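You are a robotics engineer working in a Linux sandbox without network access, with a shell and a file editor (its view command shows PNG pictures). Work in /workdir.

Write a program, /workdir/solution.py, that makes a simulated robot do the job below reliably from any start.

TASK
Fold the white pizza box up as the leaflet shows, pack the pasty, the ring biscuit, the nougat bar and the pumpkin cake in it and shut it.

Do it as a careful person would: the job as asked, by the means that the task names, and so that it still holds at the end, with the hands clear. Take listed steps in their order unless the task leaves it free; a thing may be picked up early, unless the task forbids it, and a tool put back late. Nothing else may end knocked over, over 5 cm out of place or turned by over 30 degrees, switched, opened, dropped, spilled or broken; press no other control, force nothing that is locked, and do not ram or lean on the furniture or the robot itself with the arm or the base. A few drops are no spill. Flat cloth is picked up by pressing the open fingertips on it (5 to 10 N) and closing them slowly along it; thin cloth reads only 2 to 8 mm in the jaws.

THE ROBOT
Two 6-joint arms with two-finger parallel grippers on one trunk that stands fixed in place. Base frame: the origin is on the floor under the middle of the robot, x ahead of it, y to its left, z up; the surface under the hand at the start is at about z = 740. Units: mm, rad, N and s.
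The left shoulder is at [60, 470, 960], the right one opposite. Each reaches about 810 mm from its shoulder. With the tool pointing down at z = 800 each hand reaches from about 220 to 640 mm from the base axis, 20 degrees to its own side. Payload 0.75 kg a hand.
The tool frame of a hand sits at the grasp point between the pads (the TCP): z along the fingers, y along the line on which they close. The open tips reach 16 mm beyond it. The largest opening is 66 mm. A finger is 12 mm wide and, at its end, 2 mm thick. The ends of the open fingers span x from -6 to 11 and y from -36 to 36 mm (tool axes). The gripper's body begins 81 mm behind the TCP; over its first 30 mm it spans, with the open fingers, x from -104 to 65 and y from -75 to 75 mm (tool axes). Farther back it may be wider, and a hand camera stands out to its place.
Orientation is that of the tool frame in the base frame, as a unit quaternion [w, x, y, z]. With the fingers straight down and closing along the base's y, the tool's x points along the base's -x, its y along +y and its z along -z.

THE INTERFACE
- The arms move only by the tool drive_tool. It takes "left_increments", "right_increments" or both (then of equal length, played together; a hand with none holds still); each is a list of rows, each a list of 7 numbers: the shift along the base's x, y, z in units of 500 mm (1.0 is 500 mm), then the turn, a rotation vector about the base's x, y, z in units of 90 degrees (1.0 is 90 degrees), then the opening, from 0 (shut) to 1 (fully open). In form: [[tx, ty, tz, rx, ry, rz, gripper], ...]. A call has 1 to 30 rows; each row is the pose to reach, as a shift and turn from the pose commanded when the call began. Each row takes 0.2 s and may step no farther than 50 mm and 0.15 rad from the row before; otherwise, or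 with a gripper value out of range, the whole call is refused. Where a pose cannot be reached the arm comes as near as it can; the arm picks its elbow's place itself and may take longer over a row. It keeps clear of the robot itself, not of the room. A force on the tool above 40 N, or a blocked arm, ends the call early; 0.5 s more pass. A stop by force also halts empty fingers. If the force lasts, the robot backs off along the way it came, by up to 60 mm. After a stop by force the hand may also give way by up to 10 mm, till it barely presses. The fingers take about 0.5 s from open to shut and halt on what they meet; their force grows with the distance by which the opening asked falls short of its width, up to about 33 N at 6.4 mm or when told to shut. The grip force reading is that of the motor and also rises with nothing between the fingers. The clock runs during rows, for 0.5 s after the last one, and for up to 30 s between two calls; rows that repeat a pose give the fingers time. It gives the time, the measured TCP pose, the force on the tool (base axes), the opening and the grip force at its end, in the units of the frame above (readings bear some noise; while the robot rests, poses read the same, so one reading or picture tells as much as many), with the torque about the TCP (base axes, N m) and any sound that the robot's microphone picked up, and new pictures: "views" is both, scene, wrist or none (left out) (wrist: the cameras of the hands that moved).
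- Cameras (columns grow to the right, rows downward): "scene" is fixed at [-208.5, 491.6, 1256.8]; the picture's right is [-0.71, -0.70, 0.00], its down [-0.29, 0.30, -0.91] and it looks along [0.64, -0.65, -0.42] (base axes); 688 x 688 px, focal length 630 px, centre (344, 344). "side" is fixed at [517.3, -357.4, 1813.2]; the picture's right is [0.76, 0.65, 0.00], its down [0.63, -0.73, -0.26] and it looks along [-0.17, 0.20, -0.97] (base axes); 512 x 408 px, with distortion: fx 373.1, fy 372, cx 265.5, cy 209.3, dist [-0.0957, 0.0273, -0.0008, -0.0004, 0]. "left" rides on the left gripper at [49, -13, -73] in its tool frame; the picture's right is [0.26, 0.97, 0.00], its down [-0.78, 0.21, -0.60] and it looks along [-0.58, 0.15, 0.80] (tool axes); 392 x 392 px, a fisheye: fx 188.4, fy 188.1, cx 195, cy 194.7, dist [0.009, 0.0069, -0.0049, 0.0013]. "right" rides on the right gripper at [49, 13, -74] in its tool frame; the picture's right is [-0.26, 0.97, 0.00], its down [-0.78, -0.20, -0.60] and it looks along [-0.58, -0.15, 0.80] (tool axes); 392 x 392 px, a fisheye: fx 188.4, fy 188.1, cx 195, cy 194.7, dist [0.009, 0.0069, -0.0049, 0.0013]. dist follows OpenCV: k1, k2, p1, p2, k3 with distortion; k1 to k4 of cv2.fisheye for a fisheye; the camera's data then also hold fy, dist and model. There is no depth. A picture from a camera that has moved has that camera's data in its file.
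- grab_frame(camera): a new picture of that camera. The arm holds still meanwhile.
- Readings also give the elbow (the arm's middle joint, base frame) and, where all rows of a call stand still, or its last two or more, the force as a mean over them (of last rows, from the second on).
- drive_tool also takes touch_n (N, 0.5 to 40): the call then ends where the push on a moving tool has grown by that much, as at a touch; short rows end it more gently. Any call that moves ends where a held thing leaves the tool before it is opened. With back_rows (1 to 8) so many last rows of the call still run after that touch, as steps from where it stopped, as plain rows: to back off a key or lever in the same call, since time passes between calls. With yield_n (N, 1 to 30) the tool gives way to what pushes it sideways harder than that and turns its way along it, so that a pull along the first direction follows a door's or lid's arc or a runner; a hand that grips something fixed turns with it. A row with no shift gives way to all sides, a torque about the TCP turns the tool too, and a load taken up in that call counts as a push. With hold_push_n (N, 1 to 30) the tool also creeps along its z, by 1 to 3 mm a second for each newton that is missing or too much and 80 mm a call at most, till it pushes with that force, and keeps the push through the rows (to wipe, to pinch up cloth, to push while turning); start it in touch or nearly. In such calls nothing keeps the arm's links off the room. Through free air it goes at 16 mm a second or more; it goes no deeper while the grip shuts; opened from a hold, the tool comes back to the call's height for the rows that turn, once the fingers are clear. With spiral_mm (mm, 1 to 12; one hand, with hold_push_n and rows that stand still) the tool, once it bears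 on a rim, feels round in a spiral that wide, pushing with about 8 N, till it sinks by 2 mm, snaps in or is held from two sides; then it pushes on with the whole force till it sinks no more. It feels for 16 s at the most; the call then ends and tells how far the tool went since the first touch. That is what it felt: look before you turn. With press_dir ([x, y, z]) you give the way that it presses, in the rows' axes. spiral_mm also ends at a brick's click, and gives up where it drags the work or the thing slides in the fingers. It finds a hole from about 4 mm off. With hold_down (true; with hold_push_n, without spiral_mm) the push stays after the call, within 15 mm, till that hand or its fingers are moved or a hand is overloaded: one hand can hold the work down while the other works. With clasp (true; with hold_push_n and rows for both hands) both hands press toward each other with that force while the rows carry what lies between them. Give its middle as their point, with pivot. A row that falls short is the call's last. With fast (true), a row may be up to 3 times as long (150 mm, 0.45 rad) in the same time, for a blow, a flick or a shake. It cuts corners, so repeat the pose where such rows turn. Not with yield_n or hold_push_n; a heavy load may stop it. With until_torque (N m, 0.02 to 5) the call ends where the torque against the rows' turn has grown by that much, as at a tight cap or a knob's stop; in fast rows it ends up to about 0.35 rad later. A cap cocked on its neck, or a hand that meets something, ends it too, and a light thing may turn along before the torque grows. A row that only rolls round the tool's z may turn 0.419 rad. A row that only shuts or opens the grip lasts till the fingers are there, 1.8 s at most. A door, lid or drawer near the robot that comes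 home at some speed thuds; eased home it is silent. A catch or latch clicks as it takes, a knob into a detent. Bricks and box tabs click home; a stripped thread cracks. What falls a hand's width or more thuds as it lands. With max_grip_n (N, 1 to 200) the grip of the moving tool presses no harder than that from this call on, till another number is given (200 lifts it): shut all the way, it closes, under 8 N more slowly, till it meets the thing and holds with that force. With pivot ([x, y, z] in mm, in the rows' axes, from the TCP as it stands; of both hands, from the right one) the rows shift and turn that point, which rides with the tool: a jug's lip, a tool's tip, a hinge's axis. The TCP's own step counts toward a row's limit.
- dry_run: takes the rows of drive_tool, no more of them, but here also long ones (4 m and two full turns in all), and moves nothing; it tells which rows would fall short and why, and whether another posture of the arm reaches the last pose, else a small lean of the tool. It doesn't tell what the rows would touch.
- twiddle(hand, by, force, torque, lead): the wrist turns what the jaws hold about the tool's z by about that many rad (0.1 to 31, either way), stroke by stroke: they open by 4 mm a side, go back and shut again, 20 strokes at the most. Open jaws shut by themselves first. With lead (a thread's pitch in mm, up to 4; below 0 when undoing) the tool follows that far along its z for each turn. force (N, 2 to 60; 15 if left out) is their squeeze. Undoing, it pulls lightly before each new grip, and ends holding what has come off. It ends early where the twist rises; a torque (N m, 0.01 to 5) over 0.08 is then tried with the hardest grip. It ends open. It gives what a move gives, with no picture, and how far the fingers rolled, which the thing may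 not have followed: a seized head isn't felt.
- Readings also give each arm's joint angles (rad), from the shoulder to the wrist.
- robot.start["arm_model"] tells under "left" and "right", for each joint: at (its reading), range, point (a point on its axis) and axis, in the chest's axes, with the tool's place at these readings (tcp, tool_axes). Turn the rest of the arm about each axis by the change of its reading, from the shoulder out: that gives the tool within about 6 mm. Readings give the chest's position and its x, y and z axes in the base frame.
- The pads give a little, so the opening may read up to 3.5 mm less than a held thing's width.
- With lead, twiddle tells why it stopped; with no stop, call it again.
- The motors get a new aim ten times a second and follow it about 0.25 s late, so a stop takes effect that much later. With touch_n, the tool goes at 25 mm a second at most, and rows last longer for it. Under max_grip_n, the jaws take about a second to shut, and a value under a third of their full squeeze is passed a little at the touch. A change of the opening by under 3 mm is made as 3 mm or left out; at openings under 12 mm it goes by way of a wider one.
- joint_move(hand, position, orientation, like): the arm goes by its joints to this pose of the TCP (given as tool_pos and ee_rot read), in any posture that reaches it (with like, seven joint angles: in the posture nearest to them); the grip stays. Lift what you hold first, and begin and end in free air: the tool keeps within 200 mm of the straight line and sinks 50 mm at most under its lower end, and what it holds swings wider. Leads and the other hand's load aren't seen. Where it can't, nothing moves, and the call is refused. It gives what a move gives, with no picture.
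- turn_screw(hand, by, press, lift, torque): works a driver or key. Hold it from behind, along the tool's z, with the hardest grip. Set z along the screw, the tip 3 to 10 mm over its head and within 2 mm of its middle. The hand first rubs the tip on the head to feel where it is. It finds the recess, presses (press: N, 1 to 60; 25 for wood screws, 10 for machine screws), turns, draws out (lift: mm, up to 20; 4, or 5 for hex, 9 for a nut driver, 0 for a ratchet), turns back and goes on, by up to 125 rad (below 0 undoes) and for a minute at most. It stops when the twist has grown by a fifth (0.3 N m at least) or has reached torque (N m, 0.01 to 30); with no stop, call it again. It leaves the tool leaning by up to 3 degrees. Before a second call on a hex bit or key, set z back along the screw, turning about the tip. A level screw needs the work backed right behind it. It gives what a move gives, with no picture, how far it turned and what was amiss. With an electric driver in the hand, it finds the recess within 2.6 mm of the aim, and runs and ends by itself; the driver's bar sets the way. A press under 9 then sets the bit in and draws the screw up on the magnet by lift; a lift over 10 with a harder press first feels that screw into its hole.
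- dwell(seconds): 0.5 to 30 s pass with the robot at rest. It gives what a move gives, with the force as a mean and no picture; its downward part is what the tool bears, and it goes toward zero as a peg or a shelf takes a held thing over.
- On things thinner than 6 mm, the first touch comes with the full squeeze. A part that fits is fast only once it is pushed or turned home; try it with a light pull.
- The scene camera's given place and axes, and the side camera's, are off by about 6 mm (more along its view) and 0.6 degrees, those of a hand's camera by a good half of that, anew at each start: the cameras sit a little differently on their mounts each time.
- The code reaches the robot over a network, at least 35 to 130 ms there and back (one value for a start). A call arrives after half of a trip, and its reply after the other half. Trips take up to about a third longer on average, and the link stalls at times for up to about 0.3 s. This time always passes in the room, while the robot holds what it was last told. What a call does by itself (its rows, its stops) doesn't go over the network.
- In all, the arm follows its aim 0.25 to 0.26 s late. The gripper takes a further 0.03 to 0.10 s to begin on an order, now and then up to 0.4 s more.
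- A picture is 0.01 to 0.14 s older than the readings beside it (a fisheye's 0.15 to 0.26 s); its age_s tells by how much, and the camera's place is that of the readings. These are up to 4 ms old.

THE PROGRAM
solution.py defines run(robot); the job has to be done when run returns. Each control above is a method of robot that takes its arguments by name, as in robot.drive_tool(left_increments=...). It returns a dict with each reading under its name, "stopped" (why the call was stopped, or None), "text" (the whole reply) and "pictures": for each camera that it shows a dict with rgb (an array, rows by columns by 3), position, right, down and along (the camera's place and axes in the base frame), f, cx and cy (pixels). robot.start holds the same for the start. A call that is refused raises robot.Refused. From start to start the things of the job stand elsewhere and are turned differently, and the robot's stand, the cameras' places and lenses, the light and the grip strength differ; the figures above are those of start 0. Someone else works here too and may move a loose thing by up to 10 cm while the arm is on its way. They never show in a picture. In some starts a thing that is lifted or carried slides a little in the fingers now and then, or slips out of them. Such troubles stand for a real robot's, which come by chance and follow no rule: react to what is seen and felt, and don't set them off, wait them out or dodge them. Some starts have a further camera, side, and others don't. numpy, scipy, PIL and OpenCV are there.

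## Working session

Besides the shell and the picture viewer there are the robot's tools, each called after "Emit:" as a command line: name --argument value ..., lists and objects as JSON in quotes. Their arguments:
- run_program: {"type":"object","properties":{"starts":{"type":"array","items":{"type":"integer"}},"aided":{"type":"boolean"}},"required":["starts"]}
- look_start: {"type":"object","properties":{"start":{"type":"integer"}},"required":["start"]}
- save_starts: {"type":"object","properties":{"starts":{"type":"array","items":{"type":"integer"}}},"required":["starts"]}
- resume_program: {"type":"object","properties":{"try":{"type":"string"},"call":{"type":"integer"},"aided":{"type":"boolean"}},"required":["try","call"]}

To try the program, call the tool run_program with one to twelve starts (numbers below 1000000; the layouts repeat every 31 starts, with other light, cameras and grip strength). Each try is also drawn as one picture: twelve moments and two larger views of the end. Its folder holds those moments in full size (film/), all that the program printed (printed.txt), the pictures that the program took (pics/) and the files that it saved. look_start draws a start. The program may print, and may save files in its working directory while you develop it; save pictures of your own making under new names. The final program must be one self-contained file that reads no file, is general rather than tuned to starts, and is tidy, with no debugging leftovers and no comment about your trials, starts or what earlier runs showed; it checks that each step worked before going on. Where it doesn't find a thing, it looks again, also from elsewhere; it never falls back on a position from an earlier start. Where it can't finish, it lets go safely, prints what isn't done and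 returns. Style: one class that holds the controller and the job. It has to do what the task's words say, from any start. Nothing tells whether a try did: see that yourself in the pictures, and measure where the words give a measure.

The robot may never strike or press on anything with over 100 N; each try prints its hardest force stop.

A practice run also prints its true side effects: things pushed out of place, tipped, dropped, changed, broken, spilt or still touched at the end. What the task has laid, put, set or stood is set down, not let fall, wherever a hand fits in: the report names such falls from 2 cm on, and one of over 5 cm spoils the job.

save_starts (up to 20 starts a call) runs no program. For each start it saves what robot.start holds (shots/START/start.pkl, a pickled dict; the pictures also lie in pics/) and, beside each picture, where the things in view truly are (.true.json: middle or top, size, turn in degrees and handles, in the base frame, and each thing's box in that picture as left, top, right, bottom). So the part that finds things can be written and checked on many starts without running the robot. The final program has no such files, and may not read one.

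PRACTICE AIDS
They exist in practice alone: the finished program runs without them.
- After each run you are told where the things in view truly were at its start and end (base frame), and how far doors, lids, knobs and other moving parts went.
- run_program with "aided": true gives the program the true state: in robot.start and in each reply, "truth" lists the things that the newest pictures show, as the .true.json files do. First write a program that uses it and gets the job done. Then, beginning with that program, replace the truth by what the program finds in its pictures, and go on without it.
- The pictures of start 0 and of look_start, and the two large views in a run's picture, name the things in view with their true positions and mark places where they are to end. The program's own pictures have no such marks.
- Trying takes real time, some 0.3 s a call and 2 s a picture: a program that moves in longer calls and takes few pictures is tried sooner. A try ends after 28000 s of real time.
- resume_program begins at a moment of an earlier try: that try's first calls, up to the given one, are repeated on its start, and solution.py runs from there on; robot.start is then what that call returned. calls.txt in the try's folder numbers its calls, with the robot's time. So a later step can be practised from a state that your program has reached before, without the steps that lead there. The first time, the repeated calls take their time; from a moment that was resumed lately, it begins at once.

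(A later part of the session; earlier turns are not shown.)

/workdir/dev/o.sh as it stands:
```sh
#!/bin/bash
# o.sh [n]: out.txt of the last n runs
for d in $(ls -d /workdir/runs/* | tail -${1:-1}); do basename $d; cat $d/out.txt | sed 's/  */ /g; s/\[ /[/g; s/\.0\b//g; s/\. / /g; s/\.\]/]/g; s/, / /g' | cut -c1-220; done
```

```bash
cd /workdir; dev/o.sh
```

```text
038_start1
down in [-29.7 -45.3 2.5] out [33.7 -45 1.2] gap 63.4 0 F [4.8 5.7 9.4] [51 4 75.3 87 86.8 77.1 77.1] box [377 -233] -2
held in [-31.2 -45.2 2.9] out [14.9 -44.8 31.3] gap 54.1 0 F [5.7 2.9 11.6] [88.6 4 75.7 94.7 94.7 77.5 77.4] box [377 -233] -2
L over in [-31.3 -45 3 ] out [14.5 -44.6 31.2] gap 53.8 0.1 F [5.8 4.6 11.1] [88.6 4 75.7 94.7 94.8 77.5 77.4] box [377 -233] -2
[-3.46 1.78 4.12]
L(-30 58 50) in [-31.5 -45 2.9] out [14.3 -44.7 31.1] gap 53.8 0.1 F [5.4 4.6 8.9] [90.7 4 76.8 97.8 97.9 77.9 77.9] box [377 -233] -2
[-0.48 1.12 4.72] [-1.2 2.2 6.8]
L(-27 45 48) in [-31.6 -45 2.9] out [13.9 -44.7 30.9] gap 53.4 0.1 F [4 5.1 9.1] [92.2 4.1 79.7 100.2 100.3 78.7 78.7] box [377 -233] -2
[-5.23 1.04 14.67] [-1.3 -3.5 10.1]
L(-21 36 42) in [-31.6 -45 2.8] out [13.9 -44.7 30.8] gap 53.4 0 F [5.4 4.8 9.9] [90.5 5.1 90.4 98.7 98.8 81.2 81.2] box [377 -233] -2
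[-8.95 1.12 17.76] [0.1 -9.6 12]
L(-16 32 38) in [-31.6 -45.8 2.8] out [14.6 -45.6 31.4] gap 54.4 0 F [4.2 5.1 10.7] [87.9 5.1 94.4 94.8 95 81.8 81.8] box [376 -233] -2
[-9.66 1.48 21.39] [2.5 -12.5 6.3]
MARK hook 244
cage in [-36.4 -44.1 2.1] out [5.5 -43.8 4 ] gap 41.9 13 F [-8.1 -7.7 19.7] [84 3.9 105.5 88.6 88.6 83.8 83.8] box [376 -233] -3
L gone in [-36.3 -44 2.1] out [5.6 -43.6 4 ] gap 41.9 12.7 F [-5.5 -5.2 20.5] [83.8 3.6 105.9 88.7 88.7 84 84] box [376 -233] -3
MARK cage 248
```

```bash
cd /workdir; ls; ls dev; wc -l dev/*.py
```

```text
dev
pics
runs
shots
solution.py
start0
__pycache__
base.py
build.sh
cam.py
ctl.py
exp.py
geo.py
har.py
id_004_start1.pkl
id_004_start4.pkl
kin.py
l1.png
lay.py
m1.png
m2.png
m3.png
mont.py
o.sh
ops.py
p_ctl.py
p_geo.py
p_job.py
p_see.py
packer.py
show.py
summ.py
t1.py
t2.py
t3.py
t4.py
t5.py
t6.py
t7.py
v.py
   158 dev/base.py
    17 dev/cam.py
   113 dev/ctl.py
   100 dev/exp.py
    27 dev/geo.py
    44 dev/har.py
    13 dev/kin.py
    21 dev/lay.py
    18 dev/mont.py
   106 dev/ops.py
   165 dev/p_ctl.py
   398 dev/p_geo.py
     0 dev/p_job.py
   114 dev/p_see.py
   677 dev/packer.py
    12 dev/show.py
    11 dev/summ.py
    21 dev/t1.py
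    38 dev/t2.py
    14 dev/t3.py
    18 dev/t4.py
     9 dev/t5.py
    16 dev/t6.py
    17 dev/t7.py
    15 dev/v.py
  2142 total
```

```bash
cd /workdir; cat dev/p_geo.py
```

```text
"""Folds the pizza box, packs the four foods in it and shuts it.

Units are mm, N and s; angles of panels and of the hand's lean are in degrees. Poses are 4 x 4 matrices.
The box frame has its origin under the middle of the base, x toward the left side and y toward the front wall.
"""
import cv2
import numpy as np
from scipy.ndimage import map_coordinates
from scipy.optimize import least_squares
from scipy.spatial.transform import Rotation

rad, deg, norm = np.radians, np.degrees, np.linalg.norm
TABLE = 740.0
DOWN = np.diag([-1.0, 1.0, -1.0])


# ---------------------------------------------------------------- geometry

def rx(a):
    return np.array([[1, 0, 0], [0, np.cos(a), -np.sin(a)], [0, np.sin(a), np.cos(a)]])


def ry(a):
    return np.array([[np.cos(a), 0, np.sin(a)], [0, 1, 0], [-np.sin(a), 0, np.cos(a)]])


def rz(a):
    return np.array([[np.cos(a), -np.sin(a), 0], [np.sin(a), np.cos(a), 0], [0, 0, 1]])


def rexp(vector):
    return cv2.Rodrigues(np.array(vector, float))[0]


def rlog(R):
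    return Rotation.from_matrix(R).as_rotvec()


def pose(R=np.eye(3), p=(0, 0, 0)):
    T = np.eye(4)
    T[:3, :3], T[:3, 3] = R, p
    return T


def planar(x, y, angle, z=0.0):
    return pose(rz(rad(angle)), [x, y, z])


def heading(T):
    return deg(np.arctan2(T[1, 0], T[0, 0]))


def twist(x):
    """The pose of a shift x[:3] and a turn x[3:6]."""
    return pose(rexp(x[3:6]), x[:3])


def untwist(T):
    return np.r_[T[:3, 3], rlog(T[:3, :3])]


def inv(T):
    return pose(T[:3, :3].T, -T[:3, :3].T @ T[:3, 3])


def apply(T, points):
    return np.asarray(points, float) @ T[:3, :3].T + T[:3, 3]


def unit(v):
    return np.asarray(v, float) / (norm(v, axis=-1, keepdims=True) + 1e-12)


def lifted(points, z):
    points = np.asarray(points, float)
    return np.concatenate([points, np.full(points.shape[:-1] + (1,), z)], -1)


def apart(A, B):
    """Distance and angle (rad) between two poses."""
    return norm(A[:3, 3] - B[:3, 3]), norm(rlog(B[:3, :3] @ A[:3, :3].T))


def blend(A, B, s):
    return pose(rexp(rlog(B[:3, :3] @ A[:3, :3].T) * s) @ A[:3, :3], A[:3, 3] + (B[:3, 3] - A[:3, 3]) * s)


def between(A, B, step, turn):
    """Poses from A (left out) to B in steps no longer than step and turn (rad)."""
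    d, a = apart(A, B)
    n = int(max(d / step, a / turn)) + 1
    return [blend(A, B, i / n) for i in range(1, n + 1)]


# ---------------------------------------------------------------- arms

SIGN = {'left': -1, 'right': 1}
SHOULDER = {'left': np.array([60, 470, 960.0]), 'right': np.array([60, -470, 960.0])}
UPPER_ARM, FOREARM, HAND = np.array([59.55, 0, 300]), 300.0, 199.7
LIMITS = np.array([[-3.054, 3.054], [-1.815, 1.2217], [0.035, 3.106], [-3.054, 3.054], [-1.832, 2.199],
                   [-3.054, 3.054]])
BAND = np.array([3.5, 9.5, 9, 4, 5.5, 3]) * 1e-3      # rad by which friction makes each joint trail
SAG = np.array([0, 55, 23, 80, 85, 0]) * 1e-3         # rad of sag for each metre of the hand's lever
STIFFNESS = np.array([150, 210, 210, 100, 150, 100.0])  # N m / rad
# Spread of an arm's unknown errors: joint zeros, place of its base, place of its camera.
ARM_SPREAD = np.r_[[0.04] * 6, [3.0] * 3, [0.006] * 3, [3.5] * 3, [0.007] * 3]
TIP = np.array([2.5, 0, 16])                          # between the fingertips, in the tool frame
OPEN = 66.0
# Corners of a finger in the tool frame, y counted outward from its pad's end.
FINGER = np.array([[x, y, z] for xs, ys, z in (((-2, 7), (0, 2), 16), ((-27, 27), (5, 24), -41),
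                                               ((-27, 27), (5, 40), -70)) for x in xs for y in ys], float)


def chain(hand, q):
    """Tool pose, and a point on and the direction of each joint's axis."""
    s = SIGN[hand]
    R1 = rz(s * q[0])
    R2 = R1 @ ry(q[1])
    R3 = R2 @ ry(q[2])
    R4 = R3 @ rz(s * q[3])
    R5 = R4 @ ry(q[4])
    elbow = SHOULDER[hand] + R2 @ UPPER_ARM
    wrist = elbow + R3[:, 2] * FOREARM
    points = np.array([SHOULDER[hand], SHOULDER[hand], elbow, wrist, wrist, wrist])
    axes = np.array([s * R1[:, 2], R1[:, 1], R1[:, 1], s * R3[:, 2], R4[:, 1], s * R5[:, 2]])
    return pose(R5 @ rz(s * q[5]), wrist + R5[:, 2] * HAND), points, axes


def forward(hand, q):
    return chain(hand, q)[0]


def jacobian(hand, q):
    T, points, axes = chain(hand, q)
    return np.cross(axes, T[:3, 3] - points).T


def inverse(hand, T):
    """Joint angles with the elbow up, or None where the pose is too far."""
    s = SIGN[hand]
    w = T[:3, 3] - T[:3, 2] * HAND - SHOULDER[hand]
    d, upper, bend = norm(w), norm(UPPER_ARM), np.arctan2(UPPER_ARM[0], UPPER_ARM[2])
    if not 150 < d < upper + FOREARM:
        return None
    azimuth = np.arctan2(w[1], w[0])
    q1 = np.arctan2(np.hypot(w[0], w[1]), w[2]) - np.arccos((upper**2 + d**2 - FOREARM**2) / (2 * upper * d)) - bend
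    q2 = np.pi - np.arccos((upper**2 + FOREARM**2 - d**2) / (2 * FOREARM * upper)) + bend
    M = (rz(azimuth) @ ry(q1 + q2)).T @ T[:3, :3]
    return np.array([s * azimuth, q1, q2, s * np.arctan2(M[1, 2], M[0, 2]), np.arccos(np.clip(M[2, 2], -1, 1)),
                     s * np.arctan2(M[2, 1], -M[2, 0])])


def true_tool(hand, q, errors):
    return pose(rexp(errors[9:12]), errors[6:9]) @ forward(hand, q + errors[:6])


# ---------------------------------------------------------------- the blank

def mirrored(outline):
    return [(-u, v) for u, v in outline][::-1]


HALF_WIDTH, HALF_LENGTH, WALL, CARD = 91.3, 95.6, 50.8, 2.0
SIDE = [(HALF_WIDTH, -92.8), (142.1, -92.8), (142.1, 92.8), (HALF_WIDTH, 92.8)]
FRONT_EAR = [(94, 92.8), (140.6, 92.8), (140.6, 132.5), (129.5, 153.2), (94, 153.2)]
BACK_EAR = [(94, -92.8), (94, -149.2), (129.5, -149.2), (140.6, -128.5), (140.6, -92.8)]
TABBED_EDGE = [(85.8, 201.4), (69, 201.4), (67, 203.7), (34, 203.7), (32, 201.4)]
WING = [(87.1, -151), (87.1, -322.5), (131, -305), (131, -197.4), (124.5, -183.5), (115, -169.5), (103, -157.5)]
# Each panel of the flat blank: parent, a point on its crease, the crease's direction, outline (anticlockwise).
PANELS = {
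    'base': (None, (0, 0), (1, 0), [(-HALF_WIDTH, -HALF_LENGTH), (HALF_WIDTH, -HALF_LENGTH),
                                    (HALF_WIDTH, HALF_LENGTH), (-HALF_WIDTH, HALF_LENGTH)]),
    'left side': ('base', (HALF_WIDTH, 0), (0, -1), SIDE),
    'right side': ('base', (-HALF_WIDTH, 0), (0, 1), mirrored(SIDE)),
    'left front ear': ('left side', (117, 92.8), (1, 0), FRONT_EAR),
    'right front ear': ('right side', (-117, 92.8), (1, 0), mirrored(FRONT_EAR)),
    'left back ear': ('left side', (117, -92.8), (-1, 0), BACK_EAR),
    'right back ear': ('right side', (-117, -92.8), (-1, 0), mirrored(BACK_EAR)),
    'front wall': ('base', (0, HALF_LENGTH), (1, 0),
                   [(-92.3, HALF_LENGTH), (92.3, HALF_LENGTH), (92.3, 146.3), (-92.3, 146.3)]),
    'wall top': ('front wall', (0, 146.3), (1, 0), [(-89.4, 146.3), (89.4, 146.3), (89.4, 152), (-89.4, 152)]),
    'inner wall': ('wall top', (0, 152), (1, 0), [(-89.4, 152), (89.4, 152)] + TABBED_EDGE + mirrored(TABBED_EDGE)),
    'back wall': ('base', (0, -HALF_LENGTH), (-1, 0),
                  [(-92.3, -146.3), (92.3, -146.3), (92.3, -HALF_LENGTH), (-92.3, -HALF_LENGTH)]),
    'lid': ('back wall', (0, -146.3), (-1, 0), [(-87.1, -329), (87.1, -329), (87.1, -146.3), (-87.1, -146.3)]),
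    'left lid wing': ('lid', (87.1, -237), (0, -1), WING),
    'right lid wing': ('lid', (-87.1, -237), (0, 1), mirrored(WING)),
    'lid flap': ('lid', (0, -329), (-1, 0), [(-71.6, -371), (71.6, -371), (83, -329), (-83, -329)]),
}


def panel_poses(angles):
    """Where each panel goes from its place in the flat blank, for these angles of the creases."""
    poses = {'base': np.eye(4)}
    for name, (parent, point, axis, _) in PANELS.items():
        if parent:
            R, p = rexp(lifted(axis, 0) * rad(angles.get(name, 0.0))), lifted(point, CARD / 2)
            poses[name] = poses[parent] @ pose(R, p - R @ p)
    return poses


def along_outline(outline, step):
    """Points along a polygon, with its direction at each."""
    corners = np.array(outline, float)
    points, directions = [], []
    for a, b in zip(corners, np.roll(corners, -1, 0)):
        n = max(int(norm(b - a) / step), 1)
        points += [a + (b - a) * (i + 0.5) / n for i in range(n)]
        directions += [unit(b - a)] * n
    return np.array(points), np.array(directions)


def dense(outline):
    corners = np.array(outline, float)
    return np.vstack([np.linspace(a, b, 8, endpoint=False) for a, b in zip(corners, np.roll(corners, -1, 0))])


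RIMS = [along_outline(panel[3], 5.0) for panel in PANELS.values()]
RIM_PANEL = np.concatenate([[i] * len(points) for i, (points, _) in enumerate(RIMS)])
RIM_POINT, RIM_DIRECTION = (np.vstack(part) for part in zip(*RIMS))
FACES = {name: lifted(dense(panel[3]), CARD / 2) for name, panel in PANELS.items()}


# ---------------------------------------------------------------- pictures

def camera_pose(picture):
    u, _, v = np.linalg.svd(np.array([picture['right'], picture['down'], picture['along']], float).T)
    return pose(u @ v, picture['position'])


def project(picture, X):
    """Pixels of points given in the camera's frame."""
    if picture.get('model') == 'fisheye':
        k = picture['dist']
        r = np.hypot(X[..., 0], X[..., 1]) + 1e-9
        t = np.minimum(np.arctan2(r, X[..., 2]), 1.5)
        scale = t * np.polyval([k[3], k[2], k[1], k[0], 1], t * t) / r
        x, y = X[..., 0] * scale, X[..., 1] * scale
    else:
        z = np.maximum(X[..., 2], 1.0)
        x, y = X[..., 0] / z, X[..., 1] / z
        if picture.get('model'):
            k1, k2, p1, p2, k3 = picture['dist']
            r2 = np.minimum(x * x + y * y, 1.5)
            scale = np.polyval([k3, k2, k1, 1], r2)
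            x, y = (x * scale + 2 * p1 * x * y + p2 * (r2 + 2 * x * x),
                    y * scale + p1 * (r2 + 2 * y * y) + 2 * p2 * x * y)
    return np.stack([picture['f'] * x + picture['cx'], picture.get('fy', picture['f']) * y + picture['cy']], -1)


def in_view(picture, px, margin=6):
    rows, columns = picture['rgb'].shape[:2]
    ok = (px > margin).all(-1) & (px[..., 0] < columns - 1 - margin) & (px[..., 1] < rows - 1 - margin)
    if 'clear' in picture:
        ok &= map_coordinates(picture['clear'], [px[..., 1], px[..., 0]], order=0) > 0
    return ok


def clear_part(picture, tool, gap):
    """The part of a hand camera's picture that its own gripper doesn't hide; tool is in the camera's frame."""
    clear = np.zeros(picture['rgb'].shape[:2], np.uint8)
    cv2.circle(clear, (int(picture['cx']), int(picture['cy'])), 203, 1, -1)
    for side in (1, -1):
        corners = FINGER * [1, side, 1] + [0, side * gap / 2, 0]
        edges = np.linspace(corners[:-4], corners[4:], 5).reshape(-1, 3)
        cv2.fillConvexPoly(clear, cv2.convexHull(np.int32(project(picture, apply(tool, edges)))), 0)
    rail = project(picture, apply(tool, [[0, y, -66] for y in np.linspace(-110, 110, 23)]))
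    cv2.fillPoly(clear, [np.int32(np.vstack([rail, [[rail[-1, 0], 999], [rail[0, 0], 999]]]))], 0)
    return cv2.erode(clear, np.ones((7, 7), np.uint8))


def sample(image, px):
    return map_coordinates(image, [px[..., 1], px[..., 0]], order=1, mode='nearest')


def channels(picture):
    """Red, green and blue, lightly smoothed."""
    return np.moveaxis(cv2.GaussianBlur(picture['rgb'].astype(np.float32), (0, 0), 0.7), 2, 0)


def top_view(picture, camera, frame, xs, ys):
    """The picture laid on the x-y plane of a frame (rows follow ys), and where it shows that plane."""
    px = project(picture, apply(inv(camera) @ frame, lifted(np.dstack(np.meshgrid(xs, ys)), 0))).astype(np.float32)
    image = cv2.remap(picture['rgb'].astype(np.float32), px[..., 0], px[..., 1], cv2.INTER_LINEAR)
    return image, in_view(picture, px)


def box_mask(picture, T, angles, zoom=2):
    """The box's silhouette, T being its pose in the camera's frame."""
    mask = np.zeros(np.array(picture['rgb'].shape[:2]) * zoom, np.uint8)
    for name, P in panel_poses(angles).items():
        px = (project(picture, apply(T @ P, FACES[name])) + 0.5) * zoom - 0.5
        cv2.fillPoly(mask, [np.int32(np.clip(px, -9000, 9000) * 8)], 1, shift=3)
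    return mask


def rim_points(T, angles, panel, points):
    P = T @ np.array(list(panel_poses(angles).values()))
    return np.einsum('nij,nj->ni', P[panel, :3, :3], points) + P[panel, :3, 3]


def silhouette(picture, T, angles):
    """Points of the panels' rims that lie on the silhouette: panel, place in the blank, pixel, outward normal."""
    eyes = np.array([inv(T @ P)[2, 3] for P in panel_poses(angles).values()])
    points = np.c_[RIM_POINT, np.where(eyes[RIM_PANEL] > 1, CARD - 0.3, 0.3)]
    seen = rim_points(T, angles, RIM_PANEL, points)
    px = project(picture, seen)
    ahead = project(picture, rim_points(T, angles, RIM_PANEL, points + lifted(RIM_DIRECTION, 0))) - px
    normal = unit(np.c_[ahead[:, 1], -ahead[:, 0]])
    mask = box_mask(picture, T, angles).astype(np.float32)
    cover = sample(mask, (px[:, None] + normal[:, None] * np.array([-6, -4, -2, 2, 4, 6])[:, None] + 0.25) * 2)
    before, behind = cover[:, :3].mean(1), cover[:, 3:].mean(1)
    normal *= np.sign(before - behind)[:, None]
    spaced = np.diff(np.floor(np.cumsum(norm(ahead, axis=1)) * 2), prepend=-1) > 0
    steep = unit(seen) @ T[:3, 2] < -0.36
    ok = (np.abs(before - behind) > 0.9) & in_view(picture, px) & spaced & steep
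    return RIM_PANEL[ok], points[ok], px[ok], normal[ok]


def card_edges(red, blue, px, normal, reach):
    """Along each normal, the offset of the clearest step from white card to table, and whether there is one."""
    s = np.arange(-reach - 4, reach + 4.01, 0.5)
    line = px[:, None] + normal[:, None] * s[None, :, None]
    r, b = sample(red, line), sample(blue, line)
    whiteness = b / (r + 8)
    fall = b[:, 2:-6] - b[:, 6:-2]
    likely = (r[:, 8:] > 0.4 * r[:, :-8]) & (r[:, 8:] > 50) & (whiteness[:, :-8] > whiteness[:, 8:] + 0.06)
    score = fall * likely * (1 - 0.3 * np.abs(s[4:-4]) / reach)
    rows, best = np.arange(len(px))[:, None], 4 + np.argmax(score[:, 4:-4], 1)[:, None]
    near = np.arange(-3, 4)
    weight = np.maximum(fall[rows, best + near] - 0.4 * fall[rows, best], 0)
    offset = s[best[:, 0] + 4] + (weight * near * 0.5).sum(1) / (weight.sum(1) + 1e-6)
    return offset, score[rows, best][:, 0] > 14


def fit_outline(picture, place, spread, reaches):
    """Fits the box's silhouette to a picture.

    place(x) gives the box's pose in the camera's frame and its angles; x starts at zero, with this spread.
    Returns x, its information matrix, the number of points that lie on an edge, and their share of all.
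    """
    red, _, blue = channels(picture)
    spread = np.r_[spread, 0.4]                       # the last one: pixels by which glare widens the card
    x, information, hits, share = np.zeros(len(spread)), np.eye(len(spread)), 0, 0.0
    for reach in reaches:
        panel, points, px, normal = silhouette(picture, *place(x[:-1] * spread[:-1]))
        if len(px) < 20:
            break
        offset, found = card_edges(red, blue, px, normal, reach)
        target, tried = px + normal * offset[:, None], len(px)
        found &= in_view(picture, target)
        panel, points, target, normal = panel[found], points[found], target[found], normal[found]

        def misses(y):
            at = project(picture, rim_points(*place(y[:-1] * spread[:-1]), panel, points))
            return ((at - target) * normal).sum(1) + y[-1] * spread[-1]

        miss = misses(x)
        J = np.array([misses(x + 0.02 * e) - miss for e in np.eye(len(x))]).T / 0.02
        step = np.zeros(len(x))
        for scale in np.maximum(reach * np.array([0.6, 0.4, 0.25, 0.17, 0.17, 0.17]), 0.5):
            weight = 1 / (1 + ((miss + J @ step) / scale) ** 2) / (0.6 + scale) ** 2
            information = J.T @ (J * weight[:, None])
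            step = np.linalg.solve(information + np.eye(len(x)), -J.T @ (miss * weight) - x)
        x = x + step
        hits = int((np.abs(miss + J @ step) < 1).sum())
        share = hits / tried
    covariance = np.linalg.inv(information + np.diag([1e-6] * (len(x) - 1) + [1])) * np.outer(spread, spread)
    return x[:-1] * spread[:-1], covariance[:-1, :-1], hits, share


def box_candidates(picture, camera, angles, count=4):
    """Places on the table where the picture looks most like the box, best first."""
    cell = 8.0
    xs, ys = np.arange(-150, 1150, cell), np.arange(-1000, 600, cell)
    image, seen = top_view(picture, camera, planar(0, 0, 0, TABLE), xs, ys)
    seen &= image[..., 0] > 70
    if seen.sum() < 500:
        return []
    whiteness = image[..., 2] / (image[..., 0] + 8)
    low, high = np.percentile(whiteness[seen], [25, 95])
    card = (np.clip(3 * (2 * whiteness - low - high) / (high - low + 0.05), -1, 1) * seen).astype(np.float32)
    shapes = [apply(P, FACES[name])[:, :2] for name, P in panel_poses(angles).items()]
    size, found = 53, []
    for angle in range(-60, 61, 4):
        inside = np.zeros((2 * size + 1,) * 2, np.uint8)
        for shape in shapes:
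            cv2.fillPoly(inside, [np.int32((shape @ rz(rad(angle))[:2, :2].T / cell + size) * 8)], 1, shift=3)
        around = cv2.dilate(inside, np.ones((9, 9), np.uint8)) - inside
        score = cv2.filter2D(card, -1, np.float32(inside / inside.sum() - around / around.sum()),
                             borderType=cv2.BORDER_CONSTANT)
        row, column = np.unravel_index(np.argmax(score), score.shape)
        found.append((score[row, column], planar(xs[column], ys[row], angle, TABLE)))
    best = []
    for _, B in sorted(found, key=lambda item: -item[0]):
        if all(apart(B, other)[0] > 40 or apart(B, other)[1] > 0.12 for other in best):
            best.append(B)
    return best[:count]
```

```bash
cd /workdir; cat dev/p_ctl.py dev/p_see.py dev/har.py dev/build.sh
```

```text
class Trouble(Exception):
    """A step can't be done or didn't work."""


class Packer:
    """Controls both arms and does the job."""

    def __init__(self, robot):
        self.robot = robot
        self.now = {}                                     # the latest readings
        self.note(robot.start)
        self.errors = {hand: np.zeros(18) for hand in SIGN}
        self.mount = {hand: inv(self.read(hand)) @ camera_pose(robot.start['pictures'][hand]) for hand in SIGN}
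        self.command = {hand: self.read(hand) for hand in SIGN}
        self.aim = {hand: self.read(hand) for hand in SIGN}
        self.opening = {hand: OPEN for hand in SIGN}
        self.drift = {hand: np.zeros(6) for hand in SIGN}  # which way each joint went last, -1 to 1
        self.bias = {hand: np.zeros(6) for hand in SIGN}
        self.box = None
        self.angles = {}

    # ------------------------------------------------------------ moving the arms

    def note(self, reply):
        self.now.update({key: value for key, value in reply.items() if key != 'pictures'})

    def call(self, control, **arguments):
        reply = getattr(self.robot, control)(**arguments)
        self.note(reply)
        return reply

    def read(self, hand):
        w, x, y, z = self.now[hand + '_ee_rot']
        return pose(Rotation.from_quat([x, y, z, w]).as_matrix(), self.now[hand + '_tool_pos'])

    def gap(self, hand):
        return self.now[hand + '_finger_gap']

    def joints(self, hand):
        """The joint readings, refined by the finer reading of the tool's position."""
        q = np.delete(self.now[hand + '_joint angles'], 2)
        J, miss = jacobian(hand, q), self.now[hand + '_tool_pos'] - forward(hand, q)[:3, 3]
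        return q + J.T @ np.linalg.solve(J @ J.T + 400 * np.eye(3), miss)

    def tool(self, hand):
        return true_tool(hand, self.joints(hand), self.errors[hand])

    def camera(self, hand):
        return self.tool(hand) @ self.mount[hand] @ twist(self.errors[hand][12:])

    def reach(self, hand, T):
        """Joint readings at which the tool truly is at T, or None."""
        errors = self.errors[hand]
        q = inverse(hand, inv(twist(errors[6:12])) @ T)
        if q is None:
            return None
        q -= errors[:6]
        return q if ((q > LIMITS[:, 0] + 0.05) & (q < LIMITS[:, 1] - 0.05)).all() and q[2] > 0.35 else None

    def solve(self, hand, T):
        q = self.reach(hand, T)
        if q is None:
            raise Trouble(f'the {hand} hand can not reach {T[:3, 3].round()}')
        return q

    def strain(self, hand, path):
        """How far the wrist has to roll for a path; infinite where the arm can't follow it."""
        qs = [self.reach(hand, T) for T in path]
        if any(q is None for q in qs) or np.ptp([q[5] for q in qs]) > 3.3:
            return np.inf
        return max(abs(q[5]) for q in qs)

    def synchronise(self, hand):
        """Rises a little by a joint move, after which the commanded pose is known exactly."""
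        T = planar(0, 0, 0, 10) @ self.read(hand)
        x, y, z, w = Rotation.from_matrix(T[:3, :3]).as_quat()
        self.call('joint_move', hand=hand, position=T[:3, 3].tolist(), orientation=[w, x, y, z],
                  like=list(self.now[hand + '_joint angles']))
        self.command[hand] = T
        self.aim[hand] = self.tool(hand)

    def drive(self, hand, commands, openings, **options):
        """Sends commanded poses as rows. Returns why it was stopped, or None."""
        rows, last = [], self.command[hand]
        for T, opening in zip(commands, openings):
            rows += [(step, opening) for step in between(last, T, 45, 0.14)]
            last = T
        while rows:
            start, part = self.command[hand], rows[:30]
            increments = [[*((T[:3, 3] - start[:3, 3]) / 500), *(rlog(T[:3, :3] @ start[:3, :3].T) / (np.pi / 2)),
                           float(np.clip(opening / OPEN, 0, 1))] for T, opening in part]
            stopped = self.call('drive_tool', **{hand + '_increments': increments}, **options)['stopped']
            self.command[hand], self.opening[hand] = part[-1]
            if stopped:
                self.command[hand] = self.read(hand)
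                return stopped
            rows = rows[30:]
        return None

    def follow(self, hand, path, openings=None, press=None, onward=False, learn=False, **options):
        """Takes the tool along true poses, making up for the joints' sag and friction.

        press is the downward force for each pose (or one for all); onward starts from the last aim instead of
        from where the tool is; learn corrects later moves by how this one ended.
        """
        openings = [self.opening[hand]] * len(path) if openings is None else list(openings)
        previous = self.solve(hand, self.aim[hand]) if onward else self.joints(hand)
        commands, run = [], np.zeros(6)
        for T, force in zip(path, np.broadcast_to(0 if press is None else press, len(path))):
            q = self.solve(hand, T)
            step, previous = q - previous, q
            self.drift[hand] = np.clip(self.drift[hand] + step / 0.0012, -1, 1)
            run = np.where(run * step < 0, 0, run) + step
            F, points, axes = chain(hand, q)
            lever = (np.cross((F[:3, 3] + points[3]) / 2 - points, [0, 0, -1]) * axes).sum(1) / 1000
            band = (BAND + [0, 0.023 * lever[1], 0, 0, 0, 0]) * (1 if press is None else 0.7)
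            aim = q - SAG * lever + self.bias[hand] - jacobian(hand, q)[2] * force / 1000 / STIFFNESS
            commands.append(forward(hand, aim + band * self.drift[hand]))
        self.aim[hand] = path[-1]
        if press is None:
            self.drift[hand] *= 0.3
            commands += [commands[-1], forward(hand, aim + band * self.drift[hand])]
            openings += openings[-1:] * 2
        stopped = self.drive(hand, commands, openings, **options)
        if learn and not stopped:
            self.bias[hand] += np.clip(q - self.joints(hand), -0.01, 0.01) * 0.6 * (np.abs(run) > 0.002)
        return stopped

    def line(self, hand, T, opening=None, step=25, hold=0, **options):
        start = self.aim[hand] if options.get('onward') else self.tool(hand)
        path = between(start, T, step, 0.09) + [T] * hold
        return self.follow(hand, path, None if opening is None else [opening] * len(path), **options)

    def settle(self, hand, T, tolerance=1.0):
        for _ in range(3):
            if norm((self.tool(hand) - T)[:2, 3]) > tolerance:
                self.follow(hand, [T], learn=True)

    def travel(self, hand, T, opening=None, over=100):
        """Goes to T, crossing at least so high above the table."""
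        here = self.tool(hand)
        opening = self.opening[hand] if opening is None else opening
        if norm((T - here)[:2, 3]) < 60 and apart(here, T)[1] < 0.6:
            stopped = self.line(hand, T, opening)
        else:
            first, last = here.copy(), T.copy()
            first[2, 3], last[2, 3] = max(here[2, 3], TABLE + over), max(T[2, 3], TABLE + over)
            q0 = self.reach(hand, first)
            q0, q1 = self.joints(hand) if q0 is None else q0, self.solve(hand, last)
            n = int(max(apart(first, last)[0] / 35, np.abs(q1 - q0).max() / 0.12)) + 1
            path = []
            for s in np.linspace(0, 1, n + 1):
                F = true_tool(hand, q0 + (q1 - q0) * s, self.errors[hand])
                level = planar(0, 0, 0, first[2, 3] + (last - first)[2, 3] * s - F[2, 3]) @ F
                path.append(F if self.reach(hand, level) is None else level)
            path = [blend(here, path[0], 0.5)] + path + [blend(last, T, 0.5), T]
            stopped = self.follow(hand, path, [self.opening[hand]] * 2 + [opening] * (len(path) - 2))
        if stopped or apart(self.tool(hand), T)[0] > 15:
            self.synchronise(hand)
            raise Trouble(f'the {hand} hand was held up on its way')

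    def park(self, hand):
        self.travel(hand, pose(DOWN, [330, -350 * SIGN[hand], TABLE + 230]), over=160)

    # ------------------------------------------------------------ calibrating

    def picture(self, name):
        """A new picture of a camera, and where that camera is."""
        return self.view(name, self.call('grab_frame', camera=name)['pictures'][name])

    def view(self, name, picture):
        if name not in SIGN:
            return picture, camera_pose(picture)
        return dict(picture, clear=clear_part(picture, inv(self.mount[name]), self.gap(name))), self.camera(name)

    def fit_freely(self, picture, camera, box):
        """The box's pose in the camera's frame, trusting neither: pose, covariance, hits, share."""
        start = inv(camera) @ box
        x, _, _, _ = fit_outline(picture, lambda x: (twist(x[:6]) @ start @ planar(*x[6:]), self.angles),
                                 [8] * 3 + [0.04] * 3 + [20, 20, 4], (22, 15, 10, 6))
        start = twist(x[:6]) @ start @ planar(*x[6:])
        x, covariance, hits, share = fit_outline(picture, lambda x: (twist(x) @ start, self.angles),
                                                 [10] * 3 + [0.04] * 3, (4, 3, 3))
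        return twist(x) @ start, covariance, hits, share

    def search_box(self, views):
        """Finds the box anywhere on the table, roughly. Returns whether it did."""
        best = (0, None)
        for picture, camera in views:
            for box in box_candidates(picture, camera, self.angles, 3):
                T, _, hits, share = self.fit_freely(picture, camera, box)
                found = camera @ T
                if share > 0.45 and hits > best[0] and found[2, 2] > 0.98 and abs(found[2, 3] - TABLE) < 45:
                    best = (hits, planar(*found[:2, 3], heading(found), TABLE))
        if best[0] > 80:
            self.box = best[1]
        return best[0] > 80

    def adjust(self, sights):
        """Fits the arms' errors and the box's place to sights of the box. Returns each sight's misfit."""
        hands = sorted({sight[0] for sight in sights})
        whiten = [np.linalg.inv(np.linalg.cholesky(covariance + np.diag([0.4] * 3 + [0.0015] * 3) ** 2))
                  for _, _, _, covariance in sights]

        def residuals(x):
            box = planar(*x[:3], TABLE)
            errors = dict(zip(hands, x[3:].reshape(-1, 18) * ARM_SPREAD))
            parts = []
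            for (hand, q, T, _), W in zip(sights, whiten):
                camera = true_tool(hand, q, errors[hand]) @ self.mount[hand] @ twist(errors[hand][12:])
                parts.append(W @ untwist(T @ inv(box) @ camera))
            return np.concatenate(parts + [x[3:]])

        x = np.concatenate([self.box[:2, 3], [heading(self.box)]] + [self.errors[hand] / ARM_SPREAD for hand in hands])
        fit = least_squares(residuals, x, loss='soft_l1', f_scale=2.0, max_nfev=30)
        self.box = planar(*fit.x[:3], TABLE)
        self.errors.update(zip(hands, fit.x[3:].reshape(-1, 18) * ARM_SPREAD))
        return norm(fit.fun[:6 * len(sights)].reshape(-1, 6), axis=1)

    def viewpoints(self, hand):
        """Varied tool poses from which a hand's camera sees the blank."""
        if hand == 'right':
            anchor = self.box
            plan = [(0, -60, 210, 0, 0, 0), (0, 40, 150, -45, 0, 25), (-20, 60, 170, -90, -25, 0),
                    (0, -40, 130, -90, 28, 0), (0, -150, 150, -110, 0, -20), (-40, -260, 140, 20, 0, 0),
                    (0, -250, 150, 90, -15, -20), (-20, -120, 130, 90, 28, 0), (0, -30, 140, 100, -28, 0),
                    (0, 20, 140, 140, 0, -25), (-30, -80, 130, 170, 0, 0), (-60, -30, 130, 0, -10, -30)]
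        else:
            front = apply(self.box, [0, 120, 0])
            anchor = planar(np.clip(front[0] - 40, 300, 420), max(front[1] + 40, 20), 0, TABLE)
            plan = [(0, 80, 230, -90, 0, 0), (-40, 0, 150, -60, 0, 10), (0, -60, 130, -20, -10, 25),
                    (40, -70, 150, -130, -25, 25), (0, -40, 130, -90, 10, 30), (100, 60, 190, -110, -20, 10),
                    (-40, 120, 180, -75, 10, -10), (-20, -80, 140, -160, -10, 30)]
        for x, y, height, turn, lean_x, lean_y in plan:
            R = rexp(rad([-lean_y, lean_x, 0])) @ rz(rad(turn)) @ DOWN
            p = apply(anchor, [x, y, height])
            p[0] = max(p[0], 290 - min(lean_x, 0) * 1.5)
            for _ in range(8):
                if self.reach(hand, pose(R, p)) is not None:
                    yield pose(R, p)
                    break
                p[:2] += 15 * unit((SHOULDER[hand] - p)[:2])

    def calibrate(self):
        """Learns from pictures of the flat blank how the hands truly stand against their readings."""
        views = [self.view(name, picture) for name, picture in self.robot.start['pictures'].items()]
        for hand in SIGN:
            self.synchronise(hand)
        self.park('left')
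        if not self.search_box(views):
            self.find_box()
        for _ in range(3):
            sights = []
            for hand in ('right', 'left'):
                for T in list(self.viewpoints(hand)):
                    self.travel(hand, T)
                    picture, camera = self.picture(hand)
                    seen, covariance, hits, share = self.fit_freely(picture, camera, self.box)
                    if hits > 50 and share > 0.5:
                        sights.append((hand, self.joints(hand), seen, covariance))
                        misfit = self.adjust(sights)
                self.park(hand)
            good = [sight[0] for sight, miss in zip(sights, misfit) if miss < 6] if sights else []
            if good.count('right') >= 9 and good.count('left') >= 5:
                self.adjust([sight for sight, miss in zip(sights, misfit) if miss < 6])
                return
            self.errors = {hand: np.zeros(18) for hand in SIGN}
            self.find_box()
        raise Trouble('the pictures of the blank do not agree')

    def find_box(self):
        """Looks for the box all over the table, from several places."""
        for y in (-300, -120, -450):
            self.travel('right', pose(DOWN, [340, y, TABLE + 260]), over=160)
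            if self.search_box([self.picture(name) for name in self.robot.start['pictures'] if name != 'left']):
                return
        raise Trouble('the box is not to be seen')
"""dev harness round packer.Packer"""
from packer import *
import packer,pickle,time,traceback,base
np.set_printoptions(precision=1,suppress=True,linewidth=200)
OUTF=None
def say(*a):
    global OUTF
    if OUTF is None: OUTF=open('out.txt','w')
    print(*a,file=OUTF,flush=True)
SHORT={'left side':'Ls','right side':'Rs','left front ear':'Lf','right front ear':'Rf','left back ear':'Lb','right back ear':'Rb','front wall':'F','wall top':'A','inner wall':'B','back wall':'K','lid':'L','left lid wing':'Lw','right lid wing':'Rw','lid flap':'P'}
class Dev(Packer):
    show=()
    def __init__(s,robot,state=None):
        Dev.last=s;s.truth={};s.n=0;s.log=[];s.states={}
        if state:
            s.robot=robot;s.now={};s.__dict__.update(pickle.load(open(f'/workdir/runs/{state[0]}/states.pkl','rb'))[state[1]]);s.note(robot.start)
        else: super().__init__(robot)
    def note(s,r):
        super().note(r)
        for t in r.get('truth',[]): s.truth[t['name']]=t
    def call(s,control,**k):
        r=super().call(control,**k);s.n+=1
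        if r.get('stopped'): say('STOP',s.n,r['stopped'][:90])
        for l in r.get('text','').split('\n'):
            if 'sound' in l or 'hear' in l or 'microphone' in l: say('SOUND',s.n,l[:100])
        return r
    def picture(s,name):
        p,c=super().picture(name)
        s.log.append(dict(name=name,p=p,cam=c,n=s.n,q={h:s.joints(h) for h in SIGN},tool={h:s.tool(h) for h in SIGN},gap={h:s.gap(h) for h in SIGN},truth=dict(s.truth),box=s.box,angles=dict(s.angles)));return p,c
    def mark(s,tag):
        s.states[s.n]=pickle.loads(pickle.dumps({k:v for k,v in s.__dict__.items() if k not in('robot','log','states','show')}));say('MARK',tag,s.n,'t',s.now['t'])
    def tangles(s): return {n[16:]:t['now'] for n,t in s.truth.items() if 'now' in t}
    def tbox(s): return base.true_box(s.truth)
    def st(s,tag,hand='right',K=np.eye(4),flip=None):
        if 'white pizza box' not in s.truth: return say(tag,s.gap(hand),s.now[hand+'_force'])
        b=s.tbox();A=s.tangles();T=inv(b@K)@s.tool(hand);g=s.gap(hand);a,c=sorted([apply(T,TIP+[0,k*g/2,0]) for k in(1,-1)],key=lambda p:p[0])
        say(tag,a,c,'g',g,s.now[hand+'_grip_force'],'F',np.round(s.now[hand+'_force']),' '.join(f'{v}{A.get(k,0):.0f}' for k,v in SHORT.items() if v in s.show),'box',b[:2,3],round(heading(b)))
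    def save(s): pickle.dump(s.log,open('log.pkl','wb'));pickle.dump(s.states,open('states.pkl','wb'))
def main(f):
    def run(robot):
        try: f(robot)
        except Exception: say(traceback.format_exc()[-600:])
        finally: Dev.last.save()
    return run
#!/bin/bash
cd /workdir/dev; cat p_geo.py p_ctl.py p_see.py p_job.py > packer.py; python3 -c "import packer"
```

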